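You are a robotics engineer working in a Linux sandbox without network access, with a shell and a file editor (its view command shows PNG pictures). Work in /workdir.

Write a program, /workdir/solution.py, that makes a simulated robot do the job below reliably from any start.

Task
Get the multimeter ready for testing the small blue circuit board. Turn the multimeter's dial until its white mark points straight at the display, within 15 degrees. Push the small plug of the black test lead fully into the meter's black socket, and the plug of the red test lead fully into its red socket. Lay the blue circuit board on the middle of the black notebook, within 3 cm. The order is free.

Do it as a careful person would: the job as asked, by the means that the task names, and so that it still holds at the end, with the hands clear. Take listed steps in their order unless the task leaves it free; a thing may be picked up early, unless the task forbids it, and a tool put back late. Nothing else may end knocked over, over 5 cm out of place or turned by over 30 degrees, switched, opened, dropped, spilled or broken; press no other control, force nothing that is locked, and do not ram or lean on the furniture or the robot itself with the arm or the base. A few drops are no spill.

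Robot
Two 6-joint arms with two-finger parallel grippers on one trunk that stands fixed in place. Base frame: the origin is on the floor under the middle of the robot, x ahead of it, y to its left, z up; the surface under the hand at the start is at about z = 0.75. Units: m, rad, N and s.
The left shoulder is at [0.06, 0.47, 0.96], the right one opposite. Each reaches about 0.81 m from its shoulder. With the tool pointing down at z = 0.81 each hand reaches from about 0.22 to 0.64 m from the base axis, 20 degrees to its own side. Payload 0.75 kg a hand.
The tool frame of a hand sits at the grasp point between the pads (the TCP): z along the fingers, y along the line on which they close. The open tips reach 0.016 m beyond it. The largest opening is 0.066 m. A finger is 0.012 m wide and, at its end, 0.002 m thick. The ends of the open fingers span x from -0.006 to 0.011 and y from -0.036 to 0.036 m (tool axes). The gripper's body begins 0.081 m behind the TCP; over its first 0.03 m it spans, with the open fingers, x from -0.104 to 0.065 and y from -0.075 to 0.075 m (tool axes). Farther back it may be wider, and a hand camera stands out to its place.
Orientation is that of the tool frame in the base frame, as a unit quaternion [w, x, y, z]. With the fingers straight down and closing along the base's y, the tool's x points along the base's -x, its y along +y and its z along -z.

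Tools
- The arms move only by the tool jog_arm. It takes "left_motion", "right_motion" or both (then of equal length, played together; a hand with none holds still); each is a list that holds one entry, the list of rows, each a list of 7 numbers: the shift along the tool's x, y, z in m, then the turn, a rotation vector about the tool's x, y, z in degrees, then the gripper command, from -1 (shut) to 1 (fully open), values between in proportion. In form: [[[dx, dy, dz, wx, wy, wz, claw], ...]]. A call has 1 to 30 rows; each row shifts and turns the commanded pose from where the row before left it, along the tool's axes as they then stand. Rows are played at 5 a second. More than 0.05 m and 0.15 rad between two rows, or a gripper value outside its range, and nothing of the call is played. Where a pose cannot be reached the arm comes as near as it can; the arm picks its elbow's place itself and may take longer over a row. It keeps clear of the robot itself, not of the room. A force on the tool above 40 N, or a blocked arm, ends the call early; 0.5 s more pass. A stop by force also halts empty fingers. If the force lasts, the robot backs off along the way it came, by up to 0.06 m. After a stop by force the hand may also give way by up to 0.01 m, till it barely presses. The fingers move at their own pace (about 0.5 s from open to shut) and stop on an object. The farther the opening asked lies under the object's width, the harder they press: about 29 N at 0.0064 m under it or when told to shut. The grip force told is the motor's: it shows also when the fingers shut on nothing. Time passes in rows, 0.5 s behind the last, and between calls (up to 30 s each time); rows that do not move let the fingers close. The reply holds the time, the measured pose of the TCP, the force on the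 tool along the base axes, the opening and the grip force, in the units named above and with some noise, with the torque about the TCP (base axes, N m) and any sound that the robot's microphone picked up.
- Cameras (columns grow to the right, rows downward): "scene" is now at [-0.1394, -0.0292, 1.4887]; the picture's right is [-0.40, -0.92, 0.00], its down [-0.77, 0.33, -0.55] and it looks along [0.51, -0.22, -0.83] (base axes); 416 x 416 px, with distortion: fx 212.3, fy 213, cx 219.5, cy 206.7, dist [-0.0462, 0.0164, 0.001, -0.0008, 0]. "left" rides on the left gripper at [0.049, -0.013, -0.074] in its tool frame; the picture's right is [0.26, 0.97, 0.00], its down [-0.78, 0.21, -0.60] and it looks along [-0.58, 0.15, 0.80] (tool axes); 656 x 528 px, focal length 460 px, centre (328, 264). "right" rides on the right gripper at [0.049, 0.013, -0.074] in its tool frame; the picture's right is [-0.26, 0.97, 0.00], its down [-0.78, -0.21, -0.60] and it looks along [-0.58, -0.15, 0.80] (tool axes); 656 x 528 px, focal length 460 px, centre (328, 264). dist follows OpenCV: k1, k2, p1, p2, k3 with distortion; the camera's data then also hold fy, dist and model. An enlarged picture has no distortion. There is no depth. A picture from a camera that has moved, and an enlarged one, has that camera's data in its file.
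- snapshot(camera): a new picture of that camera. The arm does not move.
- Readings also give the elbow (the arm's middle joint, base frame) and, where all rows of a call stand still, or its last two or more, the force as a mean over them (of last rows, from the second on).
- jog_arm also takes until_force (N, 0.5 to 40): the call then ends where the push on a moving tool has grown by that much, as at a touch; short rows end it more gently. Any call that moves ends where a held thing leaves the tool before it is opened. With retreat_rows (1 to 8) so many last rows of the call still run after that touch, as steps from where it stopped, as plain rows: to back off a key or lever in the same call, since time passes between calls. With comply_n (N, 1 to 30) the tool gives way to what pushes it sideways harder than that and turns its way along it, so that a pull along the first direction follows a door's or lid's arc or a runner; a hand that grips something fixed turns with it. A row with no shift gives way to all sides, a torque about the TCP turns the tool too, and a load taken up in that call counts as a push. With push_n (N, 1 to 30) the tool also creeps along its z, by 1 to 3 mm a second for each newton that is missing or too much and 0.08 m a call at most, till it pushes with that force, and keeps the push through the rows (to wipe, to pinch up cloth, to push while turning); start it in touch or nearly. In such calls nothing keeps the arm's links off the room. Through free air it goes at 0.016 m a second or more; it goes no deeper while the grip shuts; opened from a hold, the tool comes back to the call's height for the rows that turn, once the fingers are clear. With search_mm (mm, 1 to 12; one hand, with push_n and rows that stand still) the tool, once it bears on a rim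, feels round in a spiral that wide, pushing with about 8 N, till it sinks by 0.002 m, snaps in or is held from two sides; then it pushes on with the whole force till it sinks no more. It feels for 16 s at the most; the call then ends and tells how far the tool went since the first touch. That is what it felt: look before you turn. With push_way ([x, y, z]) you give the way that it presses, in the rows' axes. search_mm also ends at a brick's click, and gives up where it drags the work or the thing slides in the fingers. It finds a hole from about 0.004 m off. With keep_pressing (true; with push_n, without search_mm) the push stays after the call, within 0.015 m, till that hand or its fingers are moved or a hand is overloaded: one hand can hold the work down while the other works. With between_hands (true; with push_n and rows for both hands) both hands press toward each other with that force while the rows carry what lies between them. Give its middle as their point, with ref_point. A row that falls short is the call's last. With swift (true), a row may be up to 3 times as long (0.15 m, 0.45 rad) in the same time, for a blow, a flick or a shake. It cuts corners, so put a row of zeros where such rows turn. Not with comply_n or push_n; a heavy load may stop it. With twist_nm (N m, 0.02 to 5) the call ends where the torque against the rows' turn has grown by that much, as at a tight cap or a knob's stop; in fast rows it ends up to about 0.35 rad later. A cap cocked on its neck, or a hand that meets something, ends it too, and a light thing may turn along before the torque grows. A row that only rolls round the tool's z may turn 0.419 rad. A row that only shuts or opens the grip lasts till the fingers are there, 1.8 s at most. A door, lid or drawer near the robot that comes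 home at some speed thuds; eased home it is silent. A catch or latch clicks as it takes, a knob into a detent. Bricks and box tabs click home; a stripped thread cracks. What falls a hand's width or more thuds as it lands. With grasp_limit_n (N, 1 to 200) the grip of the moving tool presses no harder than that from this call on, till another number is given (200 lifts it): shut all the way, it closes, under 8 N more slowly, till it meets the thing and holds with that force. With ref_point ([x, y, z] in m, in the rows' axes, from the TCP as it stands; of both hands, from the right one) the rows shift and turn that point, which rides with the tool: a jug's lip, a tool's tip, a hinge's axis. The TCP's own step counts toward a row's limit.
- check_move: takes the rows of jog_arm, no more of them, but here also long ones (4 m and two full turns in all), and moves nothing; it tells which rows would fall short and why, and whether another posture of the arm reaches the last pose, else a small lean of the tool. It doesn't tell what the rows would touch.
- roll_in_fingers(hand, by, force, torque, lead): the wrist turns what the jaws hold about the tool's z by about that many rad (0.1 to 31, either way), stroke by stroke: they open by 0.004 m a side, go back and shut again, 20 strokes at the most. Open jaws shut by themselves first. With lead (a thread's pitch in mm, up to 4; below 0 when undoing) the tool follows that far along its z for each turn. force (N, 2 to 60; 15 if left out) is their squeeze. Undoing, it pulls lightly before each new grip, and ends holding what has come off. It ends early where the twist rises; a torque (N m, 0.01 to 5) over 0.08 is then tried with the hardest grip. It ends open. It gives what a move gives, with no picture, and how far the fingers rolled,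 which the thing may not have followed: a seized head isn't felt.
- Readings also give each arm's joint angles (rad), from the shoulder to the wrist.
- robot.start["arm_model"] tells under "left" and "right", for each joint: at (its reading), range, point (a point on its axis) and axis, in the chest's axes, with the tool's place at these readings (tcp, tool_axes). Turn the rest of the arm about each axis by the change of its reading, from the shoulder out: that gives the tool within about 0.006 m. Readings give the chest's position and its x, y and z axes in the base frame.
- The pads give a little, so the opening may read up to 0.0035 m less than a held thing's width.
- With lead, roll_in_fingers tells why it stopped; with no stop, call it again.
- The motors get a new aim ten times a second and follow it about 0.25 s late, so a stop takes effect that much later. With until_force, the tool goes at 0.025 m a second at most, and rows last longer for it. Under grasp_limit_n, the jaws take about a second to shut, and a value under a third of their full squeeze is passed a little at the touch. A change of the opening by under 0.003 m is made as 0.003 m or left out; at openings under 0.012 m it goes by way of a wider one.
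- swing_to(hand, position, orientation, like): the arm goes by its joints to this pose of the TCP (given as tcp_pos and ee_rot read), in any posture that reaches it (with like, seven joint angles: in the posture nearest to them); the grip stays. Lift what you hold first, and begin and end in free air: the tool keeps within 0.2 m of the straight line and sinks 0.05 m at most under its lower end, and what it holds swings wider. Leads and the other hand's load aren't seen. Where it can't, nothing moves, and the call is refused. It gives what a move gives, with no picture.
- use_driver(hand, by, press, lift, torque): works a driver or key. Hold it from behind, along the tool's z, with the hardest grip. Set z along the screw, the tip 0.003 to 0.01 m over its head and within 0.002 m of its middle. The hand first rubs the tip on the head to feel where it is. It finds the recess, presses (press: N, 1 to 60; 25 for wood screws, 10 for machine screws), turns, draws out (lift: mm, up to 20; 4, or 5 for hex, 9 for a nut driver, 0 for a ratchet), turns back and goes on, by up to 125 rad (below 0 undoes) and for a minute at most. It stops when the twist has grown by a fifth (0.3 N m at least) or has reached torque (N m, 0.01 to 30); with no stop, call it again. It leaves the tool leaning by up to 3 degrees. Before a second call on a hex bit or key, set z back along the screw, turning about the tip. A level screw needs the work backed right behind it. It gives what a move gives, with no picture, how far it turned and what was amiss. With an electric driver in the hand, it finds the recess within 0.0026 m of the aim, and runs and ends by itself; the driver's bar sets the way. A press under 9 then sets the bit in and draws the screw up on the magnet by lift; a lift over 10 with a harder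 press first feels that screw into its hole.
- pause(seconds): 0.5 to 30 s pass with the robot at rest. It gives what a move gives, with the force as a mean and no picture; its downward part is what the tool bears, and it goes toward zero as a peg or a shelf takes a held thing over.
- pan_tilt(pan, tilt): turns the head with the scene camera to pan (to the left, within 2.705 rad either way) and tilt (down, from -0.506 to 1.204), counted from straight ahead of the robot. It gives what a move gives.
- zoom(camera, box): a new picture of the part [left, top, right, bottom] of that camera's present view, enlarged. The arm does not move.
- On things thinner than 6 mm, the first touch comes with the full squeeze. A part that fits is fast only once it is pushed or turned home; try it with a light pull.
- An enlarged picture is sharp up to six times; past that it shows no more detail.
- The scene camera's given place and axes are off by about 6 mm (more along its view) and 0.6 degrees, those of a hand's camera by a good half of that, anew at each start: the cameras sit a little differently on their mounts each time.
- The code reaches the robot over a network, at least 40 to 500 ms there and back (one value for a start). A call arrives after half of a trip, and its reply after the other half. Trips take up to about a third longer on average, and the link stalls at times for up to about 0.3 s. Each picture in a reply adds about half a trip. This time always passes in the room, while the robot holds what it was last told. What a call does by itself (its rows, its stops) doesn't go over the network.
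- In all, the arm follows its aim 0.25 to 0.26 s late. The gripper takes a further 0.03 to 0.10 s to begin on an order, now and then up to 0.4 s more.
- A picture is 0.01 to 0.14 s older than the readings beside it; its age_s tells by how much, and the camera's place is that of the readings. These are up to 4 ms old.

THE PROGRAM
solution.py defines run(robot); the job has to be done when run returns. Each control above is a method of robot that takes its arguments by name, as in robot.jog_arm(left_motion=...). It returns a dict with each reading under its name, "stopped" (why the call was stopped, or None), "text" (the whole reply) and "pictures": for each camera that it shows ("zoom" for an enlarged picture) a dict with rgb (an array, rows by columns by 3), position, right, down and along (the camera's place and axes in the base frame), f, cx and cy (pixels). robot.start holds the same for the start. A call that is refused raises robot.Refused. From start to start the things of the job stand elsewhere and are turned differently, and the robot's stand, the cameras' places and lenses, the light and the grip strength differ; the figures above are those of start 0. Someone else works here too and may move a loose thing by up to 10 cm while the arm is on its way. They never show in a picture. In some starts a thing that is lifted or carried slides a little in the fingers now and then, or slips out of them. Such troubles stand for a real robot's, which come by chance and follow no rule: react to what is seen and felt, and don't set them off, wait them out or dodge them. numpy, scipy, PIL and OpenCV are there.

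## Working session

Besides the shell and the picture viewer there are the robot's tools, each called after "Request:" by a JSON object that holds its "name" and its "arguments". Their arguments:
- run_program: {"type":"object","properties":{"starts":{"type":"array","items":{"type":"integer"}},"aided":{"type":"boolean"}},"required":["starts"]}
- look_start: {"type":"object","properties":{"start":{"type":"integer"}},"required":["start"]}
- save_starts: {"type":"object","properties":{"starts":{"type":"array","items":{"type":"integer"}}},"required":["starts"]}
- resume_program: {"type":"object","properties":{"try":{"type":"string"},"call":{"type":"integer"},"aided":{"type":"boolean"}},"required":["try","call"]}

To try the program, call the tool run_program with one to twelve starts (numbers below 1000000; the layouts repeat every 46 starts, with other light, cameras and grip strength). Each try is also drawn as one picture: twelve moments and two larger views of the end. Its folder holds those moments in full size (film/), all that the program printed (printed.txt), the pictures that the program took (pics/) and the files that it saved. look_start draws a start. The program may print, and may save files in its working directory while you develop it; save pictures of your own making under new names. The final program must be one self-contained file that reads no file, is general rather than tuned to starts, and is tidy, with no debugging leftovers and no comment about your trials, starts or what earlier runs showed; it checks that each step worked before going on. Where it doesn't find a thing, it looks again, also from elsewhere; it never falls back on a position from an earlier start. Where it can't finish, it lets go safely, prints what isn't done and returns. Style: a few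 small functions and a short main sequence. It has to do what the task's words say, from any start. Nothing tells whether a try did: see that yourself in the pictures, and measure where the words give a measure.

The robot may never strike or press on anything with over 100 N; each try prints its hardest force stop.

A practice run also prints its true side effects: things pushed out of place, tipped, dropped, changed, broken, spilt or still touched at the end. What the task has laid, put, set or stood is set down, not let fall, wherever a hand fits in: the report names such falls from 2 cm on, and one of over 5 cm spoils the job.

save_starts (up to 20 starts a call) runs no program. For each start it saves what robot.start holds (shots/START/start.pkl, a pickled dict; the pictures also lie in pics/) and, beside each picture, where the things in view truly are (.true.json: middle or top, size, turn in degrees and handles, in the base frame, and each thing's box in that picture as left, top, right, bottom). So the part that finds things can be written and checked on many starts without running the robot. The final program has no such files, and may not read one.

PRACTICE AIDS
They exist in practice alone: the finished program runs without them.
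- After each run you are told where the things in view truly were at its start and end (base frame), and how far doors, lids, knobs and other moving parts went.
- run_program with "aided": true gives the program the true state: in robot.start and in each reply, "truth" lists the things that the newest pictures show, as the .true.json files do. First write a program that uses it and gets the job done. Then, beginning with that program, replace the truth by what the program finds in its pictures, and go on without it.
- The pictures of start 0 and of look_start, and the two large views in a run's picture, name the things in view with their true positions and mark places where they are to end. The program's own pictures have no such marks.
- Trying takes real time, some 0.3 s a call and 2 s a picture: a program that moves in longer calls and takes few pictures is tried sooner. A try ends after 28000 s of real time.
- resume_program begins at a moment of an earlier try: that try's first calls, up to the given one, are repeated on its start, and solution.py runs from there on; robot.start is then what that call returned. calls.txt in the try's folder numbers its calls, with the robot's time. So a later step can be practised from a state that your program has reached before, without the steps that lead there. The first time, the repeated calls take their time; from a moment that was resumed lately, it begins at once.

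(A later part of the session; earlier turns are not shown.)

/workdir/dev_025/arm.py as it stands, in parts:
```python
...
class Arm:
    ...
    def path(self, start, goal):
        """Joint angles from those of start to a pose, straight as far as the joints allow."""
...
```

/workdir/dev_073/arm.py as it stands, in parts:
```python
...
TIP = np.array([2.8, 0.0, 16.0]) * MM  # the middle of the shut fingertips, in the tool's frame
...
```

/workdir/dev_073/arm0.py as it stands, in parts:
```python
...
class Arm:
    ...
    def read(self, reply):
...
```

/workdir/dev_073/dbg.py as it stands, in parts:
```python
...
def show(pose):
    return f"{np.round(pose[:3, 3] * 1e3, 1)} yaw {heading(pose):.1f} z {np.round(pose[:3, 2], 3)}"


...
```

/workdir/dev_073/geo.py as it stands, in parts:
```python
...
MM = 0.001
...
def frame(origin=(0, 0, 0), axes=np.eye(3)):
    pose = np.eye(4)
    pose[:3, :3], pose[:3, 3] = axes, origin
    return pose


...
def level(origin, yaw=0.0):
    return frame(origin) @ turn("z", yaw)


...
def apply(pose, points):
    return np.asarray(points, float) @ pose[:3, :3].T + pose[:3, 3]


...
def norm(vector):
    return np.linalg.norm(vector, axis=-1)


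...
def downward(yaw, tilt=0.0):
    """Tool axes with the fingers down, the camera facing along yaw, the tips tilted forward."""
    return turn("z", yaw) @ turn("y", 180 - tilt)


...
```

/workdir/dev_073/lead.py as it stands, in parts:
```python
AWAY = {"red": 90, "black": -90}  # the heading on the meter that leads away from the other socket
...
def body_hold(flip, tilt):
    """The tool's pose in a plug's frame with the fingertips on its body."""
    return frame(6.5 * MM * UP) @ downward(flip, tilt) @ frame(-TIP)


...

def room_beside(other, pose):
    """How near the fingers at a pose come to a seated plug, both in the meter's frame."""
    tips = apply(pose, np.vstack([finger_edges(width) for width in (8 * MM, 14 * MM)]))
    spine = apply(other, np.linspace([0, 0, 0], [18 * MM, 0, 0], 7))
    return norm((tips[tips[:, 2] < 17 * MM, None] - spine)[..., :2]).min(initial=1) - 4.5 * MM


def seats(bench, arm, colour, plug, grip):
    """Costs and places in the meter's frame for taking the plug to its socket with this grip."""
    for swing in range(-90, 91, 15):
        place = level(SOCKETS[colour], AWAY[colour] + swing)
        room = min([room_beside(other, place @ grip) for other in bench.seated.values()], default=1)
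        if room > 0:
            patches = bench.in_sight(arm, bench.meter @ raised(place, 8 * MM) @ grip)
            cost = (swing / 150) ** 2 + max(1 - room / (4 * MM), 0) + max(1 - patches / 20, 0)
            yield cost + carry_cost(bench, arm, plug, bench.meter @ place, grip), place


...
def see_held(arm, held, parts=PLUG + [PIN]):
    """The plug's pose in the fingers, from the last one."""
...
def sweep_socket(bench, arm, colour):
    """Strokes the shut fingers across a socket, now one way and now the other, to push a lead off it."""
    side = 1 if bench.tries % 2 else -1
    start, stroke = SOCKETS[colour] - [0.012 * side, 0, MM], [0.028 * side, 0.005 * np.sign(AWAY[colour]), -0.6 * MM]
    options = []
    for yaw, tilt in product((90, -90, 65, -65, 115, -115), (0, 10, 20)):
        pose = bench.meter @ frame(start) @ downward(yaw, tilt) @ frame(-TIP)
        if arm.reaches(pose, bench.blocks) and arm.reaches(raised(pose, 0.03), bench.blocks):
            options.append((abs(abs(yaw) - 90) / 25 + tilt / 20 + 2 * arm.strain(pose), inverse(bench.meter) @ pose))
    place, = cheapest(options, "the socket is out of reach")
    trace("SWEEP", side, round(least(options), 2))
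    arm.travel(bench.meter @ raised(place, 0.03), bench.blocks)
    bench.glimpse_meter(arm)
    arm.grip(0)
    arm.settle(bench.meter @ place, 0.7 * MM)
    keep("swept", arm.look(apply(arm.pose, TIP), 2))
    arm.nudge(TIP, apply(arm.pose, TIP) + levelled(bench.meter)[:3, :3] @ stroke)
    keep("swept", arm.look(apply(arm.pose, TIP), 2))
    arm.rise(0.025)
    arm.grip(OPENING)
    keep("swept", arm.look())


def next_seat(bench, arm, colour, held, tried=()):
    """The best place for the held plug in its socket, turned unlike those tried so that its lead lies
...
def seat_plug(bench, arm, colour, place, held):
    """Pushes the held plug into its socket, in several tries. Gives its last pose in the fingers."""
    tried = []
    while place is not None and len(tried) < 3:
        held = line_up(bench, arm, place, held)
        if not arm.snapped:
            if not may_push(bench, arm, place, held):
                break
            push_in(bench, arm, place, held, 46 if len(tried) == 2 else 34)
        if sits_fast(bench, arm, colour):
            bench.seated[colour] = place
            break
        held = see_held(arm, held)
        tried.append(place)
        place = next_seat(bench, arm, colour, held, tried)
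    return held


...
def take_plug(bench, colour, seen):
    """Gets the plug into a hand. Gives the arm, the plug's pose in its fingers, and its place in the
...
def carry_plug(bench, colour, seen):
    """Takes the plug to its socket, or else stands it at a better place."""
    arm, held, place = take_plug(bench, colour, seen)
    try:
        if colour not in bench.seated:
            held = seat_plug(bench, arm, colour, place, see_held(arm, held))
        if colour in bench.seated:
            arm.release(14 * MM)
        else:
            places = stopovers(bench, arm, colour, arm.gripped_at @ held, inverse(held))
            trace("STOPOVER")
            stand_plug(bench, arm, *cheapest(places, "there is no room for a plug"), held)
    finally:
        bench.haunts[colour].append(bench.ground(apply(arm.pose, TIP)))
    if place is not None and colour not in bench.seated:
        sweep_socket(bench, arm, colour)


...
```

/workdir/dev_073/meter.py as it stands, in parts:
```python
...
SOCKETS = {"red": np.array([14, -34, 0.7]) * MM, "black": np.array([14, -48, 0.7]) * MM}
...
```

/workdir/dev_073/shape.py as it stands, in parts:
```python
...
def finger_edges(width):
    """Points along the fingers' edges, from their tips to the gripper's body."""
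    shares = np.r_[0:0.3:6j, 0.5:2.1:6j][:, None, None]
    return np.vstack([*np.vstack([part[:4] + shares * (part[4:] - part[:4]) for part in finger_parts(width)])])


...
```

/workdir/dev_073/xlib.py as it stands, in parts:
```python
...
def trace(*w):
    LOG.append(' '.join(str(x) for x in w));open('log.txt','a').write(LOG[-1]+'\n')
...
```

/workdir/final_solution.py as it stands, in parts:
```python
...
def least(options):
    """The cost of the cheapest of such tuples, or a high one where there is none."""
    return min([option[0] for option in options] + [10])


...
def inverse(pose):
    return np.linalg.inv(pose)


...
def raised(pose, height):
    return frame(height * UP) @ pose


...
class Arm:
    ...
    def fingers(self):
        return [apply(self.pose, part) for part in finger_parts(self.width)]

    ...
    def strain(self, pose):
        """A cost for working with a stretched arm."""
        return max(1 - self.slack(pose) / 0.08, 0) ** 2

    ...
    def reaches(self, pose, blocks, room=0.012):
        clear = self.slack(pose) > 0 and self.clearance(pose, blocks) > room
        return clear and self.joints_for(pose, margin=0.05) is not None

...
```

```bash
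cd /workdir && sed -n 1,18p dev/shape.py && cat > /tmp/sw.py <<'EOF'
exec(''.join(open(f'dev/{n}.py').read() for n in ('geo','dbg','meter','shape','plug','held','arm','bench','dial','board','lead')))
def room(other, poses):
    best=1
    spine = apply(other, np.linspace([0, 0, 0], [18 * MM, 0, 0], 7))
    for pose in poses:
        tips=apply(pose,finger_edges(0))
        best=min(best,norm((tips[tips[:, 2] < 17 * MM, None] - spine)[..., :2]).min(initial=1) - 4.5 * MM)
    return best
for colour,oc in (('red','black'),('black','red')):
  for swing in (-60,0,60):
    other=level(SOCKETS[oc],AWAY[oc]+swing)
    print(colour,swing)
    for yaw in (90,-90,65,-65,115,-115):
        r=[]
        for tilt in (0,10,20):
            rr=[]
            for side in (1,-1):
                start, stroke = SOCKETS[colour] - [0.012 * side, 0, MM], np.array([0.028 * side, 0.005 * np.sign(AWAY[colour]), -0.6 * MM])
                pose=frame(start) @ downward(yaw, tilt) @ frame(-TIP)
                rr.append(round(1e3*room(other,[frame(s*stroke)@pose for s in np.linspace(0,1,15)]),1))
            r.append(rr)
        print('  ',yaw,r)
EOF
python3 /tmp/sw.py; grep -l SWEEP runs/*/log.txt | while read f; do echo $f $(grep SWEEP $f); done
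```

```text
def ring(radius, along, axis=2, lift=0.0):
    """A circle round the z axis (or, raised by lift, round the x axis), given in mm."""
    x, y = arc(0, 0, radius, 0, 351).T
    points = [x, y, 0 * x + along] if axis == 2 else [0 * x + along, x, y + lift]
    return np.column_stack(points) * MM


def finger_parts(width):
    """The two fingers as convex point sets in the tool's frame."""
    half = width / MM / 2 + 1
    slices = [(-2.3, 7.9, 2.0, 16), (-11.0, 17.9, 18.0, -29)]
    finger = np.array([[x, half + y, z] for front, back, thick, z in slices
                       for x in (front, back) for y in (0, thick)]) * MM
    return [finger * [1, -1, 1], finger]


red -60
   90 [[np.float64(2.1), np.float64(2.1)], [np.float64(-0.1), np.float64(-0.1)], [np.float64(-3.3), np.float64(-3.3)]]
   -90 [[np.float64(2.5), np.float64(2.5)], [np.float64(4.9), np.float64(4.9)], [np.float64(6.2), np.float64(6.2)]]
   65 [[np.float64(0.3), np.float64(1.6)], [np.float64(-1.4), np.float64(-0.6)], [np.float64(-3.1), np.float64(-4.1)]]
   -65 [[np.float64(2.0), np.float64(0.6)], [np.float64(4.3), np.float64(2.6)], [np.float64(6.0), np.float64(4.8)]]
   115 [[np.float64(1.6), np.float64(0.3)], [np.float64(-0.6), np.float64(-1.4)], [np.float64(-2.4), np.float64(-3.1)]]
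   -115 [[np.float64(0.6), np.float64(2.0)], [np.float64(2.6), np.float64(4.3)], [np.float64(4.8), np.float64(6.0)]]
red 0
   90 [[np.float64(2.1), np.float64(2.1)], [np.float64(-0.1), np.float64(-0.1)], [np.float64(-3.3), np.float64(-3.3)]]
   -90 [[np.float64(2.5), np.float64(2.5)], [np.float64(4.9), np.float64(4.9)], [np.float64(6.2), np.float64(6.2)]]
   65 [[np.float64(0.3), np.float64(1.6)], [np.float64(-1.4), np.float64(-0.6)], [np.float64(-3.1), np.float64(-2.4)]]
   -65 [[np.float64(2.0), np.float64(0.6)], [np.float64(4.3), np.float64(2.6)], [np.float64(6.0), np.float64(4.8)]]
   115 [[np.float64(1.6), np.float64(0.3)], [np.float64(-0.6), np.float64(-1.4)], [np.float64(-2.4), np.float64(-3.1)]]
   -115 [[np.float64(0.6), np.float64(2.0)], [np.float64(2.6), np.float64(4.3)], [np.float64(4.8), np.float64(6.0)]]
red 60
   90 [[np.float64(2.1), np.float64(2.1)], [np.float64(-0.1), np.float64(-0.1)], [np.float64(-3.3), np.float64(-3.3)]]
   -90 [[np.float64(2.5), np.float64(2.5)], [np.float64(4.9), np.float64(4.9)], [np.float64(6.2), np.float64(6.2)]]
   65 [[np.float64(0.3), np.float64(1.6)], [np.float64(-1.4), np.float64(-0.6)], [np.float64(-3.1), np.float64(-2.4)]]
   -65 [[np.float64(2.0), np.float64(0.6)], [np.float64(4.3), np.float64(2.6)], [np.float64(6.0), np.float64(4.8)]]
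   115 [[np.float64(1.6), np.float64(0.3)], [np.float64(-0.6), np.float64(-1.4)], [np.float64(-4.1), np.float64(-3.1)]]
   -115 [[np.float64(0.6), np.float64(2.0)], [np.float64(2.6), np.float64(4.3)], [np.float64(4.8), np.float64(6.0)]]
black -60
   90 [[np.float64(2.5), np.float64(2.5)], [np.float64(4.9), np.float64(4.9)], [np.float64(6.2), np.float64(6.2)]]
   -90 [[np.float64(2.1), np.float64(2.1)], [np.float64(-0.1), np.float64(-0.1)], [np.float64(-3.3), np.float64(-3.3)]]
   65 [[np.float64(2.0), np.float64(0.6)], [np.float64(4.3), np.float64(2.6)], [np.float64(6.0), np.float64(4.8)]]
   -65 [[np.float64(0.3), np.float64(1.6)], [np.float64(-1.4), np.float64(-0.6)], [np.float64(-3.1), np.float64(-2.4)]]
   115 [[np.float64(0.6), np.float64(2.0)], [np.float64(2.6), np.float64(4.3)], [np.float64(4.8), np.float64(6.0)]]
   -115 [[np.float64(1.6), np.float64(0.3)], [np.float64(-0.6), np.float64(-1.4)], [np.float64(-4.1), np.float64(-3.1)]]
black 0
   90 [[np.float64(2.5), np.float64(2.5)], [np.float64(4.9), np.float64(4.9)], [np.float64(6.2), np.float64(6.2)]]
   -90 [[np.float64(2.1), np.float64(2.1)], [np.float64(-0.1), np.float64(-0.1)], [np.float64(-3.3), np.float64(-3.3)]]
   65 [[np.float64(2.0), np.float64(0.6)], [np.float64(4.3), np.float64(2.6)], [np.float64(6.0), np.float64(4.8)]]
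   -65 [[np.float64(0.3), np.float64(1.6)], [np.float64(-1.4), np.float64(-0.6)], [np.float64(-3.1), np.float64(-2.4)]]
   115 [[np.float64(0.6), np.float64(2.0)], [np.float64(2.6), np.float64(4.3)], [np.float64(4.8), np.float64(6.0)]]
   -115 [[np.float64(1.6), np.float64(0.3)], [np.float64(-0.6), np.float64(-1.4)], [np.float64(-2.4), np.float64(-3.1)]]
black 60
   90 [[np.float64(2.5), np.float64(2.5)], [np.float64(4.9), np.float64(4.9)], [np.float64(6.2), np.float64(6.2)]]
   -90 [[np.float64(2.1), np.float64(2.1)], [np.float64(-0.1), np.float64(-0.1)], [np.float64(-3.3), np.float64(-3.3)]]
   65 [[np.float64(2.0), np.float64(0.6)], [np.float64(4.3), np.float64(2.6)], [np.float64(6.0), np.float64(4.8)]]
   -65 [[np.float64(0.3), np.float64(1.6)], [np.float64(-1.4), np.float64(-0.6)], [np.float64(-3.1), np.float64(-4.1)]]
   115 [[np.float64(0.6), np.float64(2.0)], [np.float64(2.6), np.float64(4.3)], [np.float64(4.8), np.float64(6.0)]]
   -115 [[np.float64(1.6), np.float64(0.3)], [np.float64(-0.6), np.float64(-1.4)], [np.float64(-2.4), np.float64(-3.1)]]
runs/066_start103/log.txt SWEEP SWEEP SWEEP SWEEP
runs/067_start103/log.txt SWEEP
runs/068_start54/log.txt SWEEP SWEEP SWEEP SWEEP SWEEP
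runs/069_start54/log.txt SWEEP -1 0.0
runs/070_start54/log.txt SWEEP -1 0.0
runs/072_start108/log.txt SWEEP -1 1.98 SWEEP -1 1.37
runs/074_start115/log.txt SWEEP -1 0.0
runs/076_start151/log.txt SWEEP -1 2.2
```

```bash
cd /workdir && cp -r dev dev_076 && cat > /tmp/ed1.py <<'EOF'
import sys; sys.path.insert(0,'/workdir'); from ed import *
p='/workdir/dev/lead.py'
sub(p,'''def room_beside(other, pose):
    """How near the fingers at a pose come to a seated plug, both in the meter's frame."""
    tips = apply(pose, np.vstack([finger_edges(width) for width in (8 * MM, 14 * MM)]))
    spine = apply(other, np.linspace([0, 0, 0], [18 * MM, 0, 0], 7))
    return norm((tips[tips[:, 2] < 17 * MM, None] - spine)[..., :2]).min(initial=1) - 4.5 * MM
''','''def room_beside(bench, pose, widths):
    """How near the fingers, so wide open at a pose in the meter's frame, come to a seated plug."""
    tips = apply(pose, np.vstack([finger_edges(width) for width in widths]))
    spines = [apply(other, np.linspace([0, 0, 0], [18 * MM, 0, 0], 7)) for other in bench.seated.values()]
    return norm((tips[tips[:, 2] < 17 * MM, None] - np.reshape(spines, (-1, 3)))[..., :2]).min(initial=1) - 4.5 * MM
''')
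sub(p,'''        room = min([room_beside(other, place @ grip) for other in bench.seated.values()], default=1)
''','''        room = room_beside(bench, place @ grip, (8 * MM, 14 * MM))
''')
sub(p,'''    side = 1 if bench.tries % 2 else -1
    start, stroke = SOCKETS[colour] - [0.012 * side, 0, MM], [0.028 * side, 0.005 * np.sign(AWAY[colour]), -0.6 * MM]
    options = []
    for yaw, tilt in product((90, -90, 65, -65, 115, -115), (0, 10, 20)):
        pose = bench.meter @ frame(start) @ downward(yaw, tilt) @ frame(-TIP)
        if arm.reaches(pose, bench.blocks) and arm.reaches(raised(pose, 0.03), bench.blocks):
            options.append((abs(abs(yaw) - 90) / 25 + tilt / 20 + 2 * arm.strain(pose), inverse(bench.meter) @ pose))
''','''    axes = np.array([1 if bench.tries % 2 else -1, np.sign(AWAY[colour]), 1]) * MM
    stroke, options = axes * [28, 5, -0.6], []
    for yaw, tilt, aside in product((90, -90, 65, -65, 115, -115), (0, 10, 20), (0, 2, 5)):
        place = frame(SOCKETS[colour] + axes * [-12, aside, -1]) @ downward(yaw, tilt) @ frame(-TIP)
        room = min(room_beside(bench, frame(way) @ place, [0]) for way in np.linspace(0, stroke, 12))
        if room > 1.5 * MM and all(arm.reaches(bench.meter @ raised(place, up), bench.blocks) for up in (0, 0.03)):
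            cost = abs(abs(yaw) - 90) / 25 + tilt / 20 + aside / 4 + 2 * arm.strain(bench.meter @ place)
            options.append((cost, place))
''')
sub(p,'''    trace("SWEEP", side, round(least(options), 2))
''','''    trace("SWEEP", axes[0], round(least(options), 2), show(place))
''')
sub(p,'''    """Pushes the held plug into its socket, in several tries. Gives its last pose in the fingers."""
''','''    """Pushes the held plug into its socket, in several tries. Gives its last pose in the fingers, and
    whether a push has failed."""
''')
sub(p,'''        place = next_seat(bench, arm, colour, held, tried)
    return held
''','''        place = next_seat(bench, arm, colour, held, tried)
    return held, bool(tried)
''')
sub(p,'''    arm, held, place = take_plug(bench, colour, seen)
    try:
        if colour not in bench.seated:
            held = seat_plug(bench, arm, colour, place, see_held(arm, held))
''','''    arm, held, place = take_plug(bench, colour, seen)
    try:
        if colour not in bench.seated:
            held, failed = seat_plug(bench, arm, colour, place, see_held(arm, held))
''')
sub(p,'''    if place is not None and colour not in bench.seated:
        sweep_socket''','''    if colour not in bench.seated and failed:
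        sweep_socket''')
EOF
python3 /tmp/ed1.py && ./mk.sh xlib.py main.py && python3 final.py && wc -l final_solution.py && python3 - <<'EOF'
exec(''.join(open(f'/workdir/dev/{n}.py').read() for n in ('geo','dbg','meter','shape','plug','held','arm','bench','dial','board','lead')))
class B: seated={}
b=B()
print(room_beside(b,level(SOCKETS['red'],90)@body_hold(180,12),(8*MM,14*MM)))
b.seated={'black':level(SOCKETS['black'],-90)}
print(room_beside(b,level(SOCKETS['red'],90)@body_hold(180,12),(8*MM,14*MM)))
axes=np.array([-1,1,1])*MM; stroke=axes*[28,5,-0.6]
print(np.linspace(0, stroke, 3))
for aside in (0,2,5):
  for tilt in (0,10,20):
    place = frame(SOCKETS['red'] + axes * [-12, aside, -1]) @ downward(90, tilt) @ frame(-TIP)
    print(aside,tilt,round(1e3*min(room_beside(b, frame(way) @ place, [0]) for way in np.linspace(0, stroke, 12)),1))
EOF
```

```text
unused top set()
unused attrs set()
long meter_sketch 28
long fit_outline 24
long search_plug 27
long turn_dial 24
long hand_over 23
long take 24
no doc ['__init__', '__init__', '__init__', '__init__']
1768 lines 163 functions
1767 final_solution.py
0.9955
0.0058056383252981705
[[ 0.      0.      0.    ]
 [-0.014   0.0025 -0.0003]
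 [-0.028   0.005  -0.0006]]
0 0 2.1
0 10 -0.0
0 20 -3.6
2 0 4.0
2 10 1.9
2 20 -1.6
5 0 7.0
5 10 4.8
5 20 1.4
```

```bash
cd /workdir && sed -i 's/(0, 10, 20), (0, 2, 5)):/(0, 10, 20), (0, 2)):/' dev/lead.py && grep -n "(0, 10, 20), (0, 2)" dev/lead.py && ./mk.sh xlib.py main.py && python3 final.py | tail -1
```

```text
297:    for yaw, tilt, aside in product((90, -90, 65, -65, 115, -115), (0, 10, 20), (0, 2)):
1768 lines 163 functions
```

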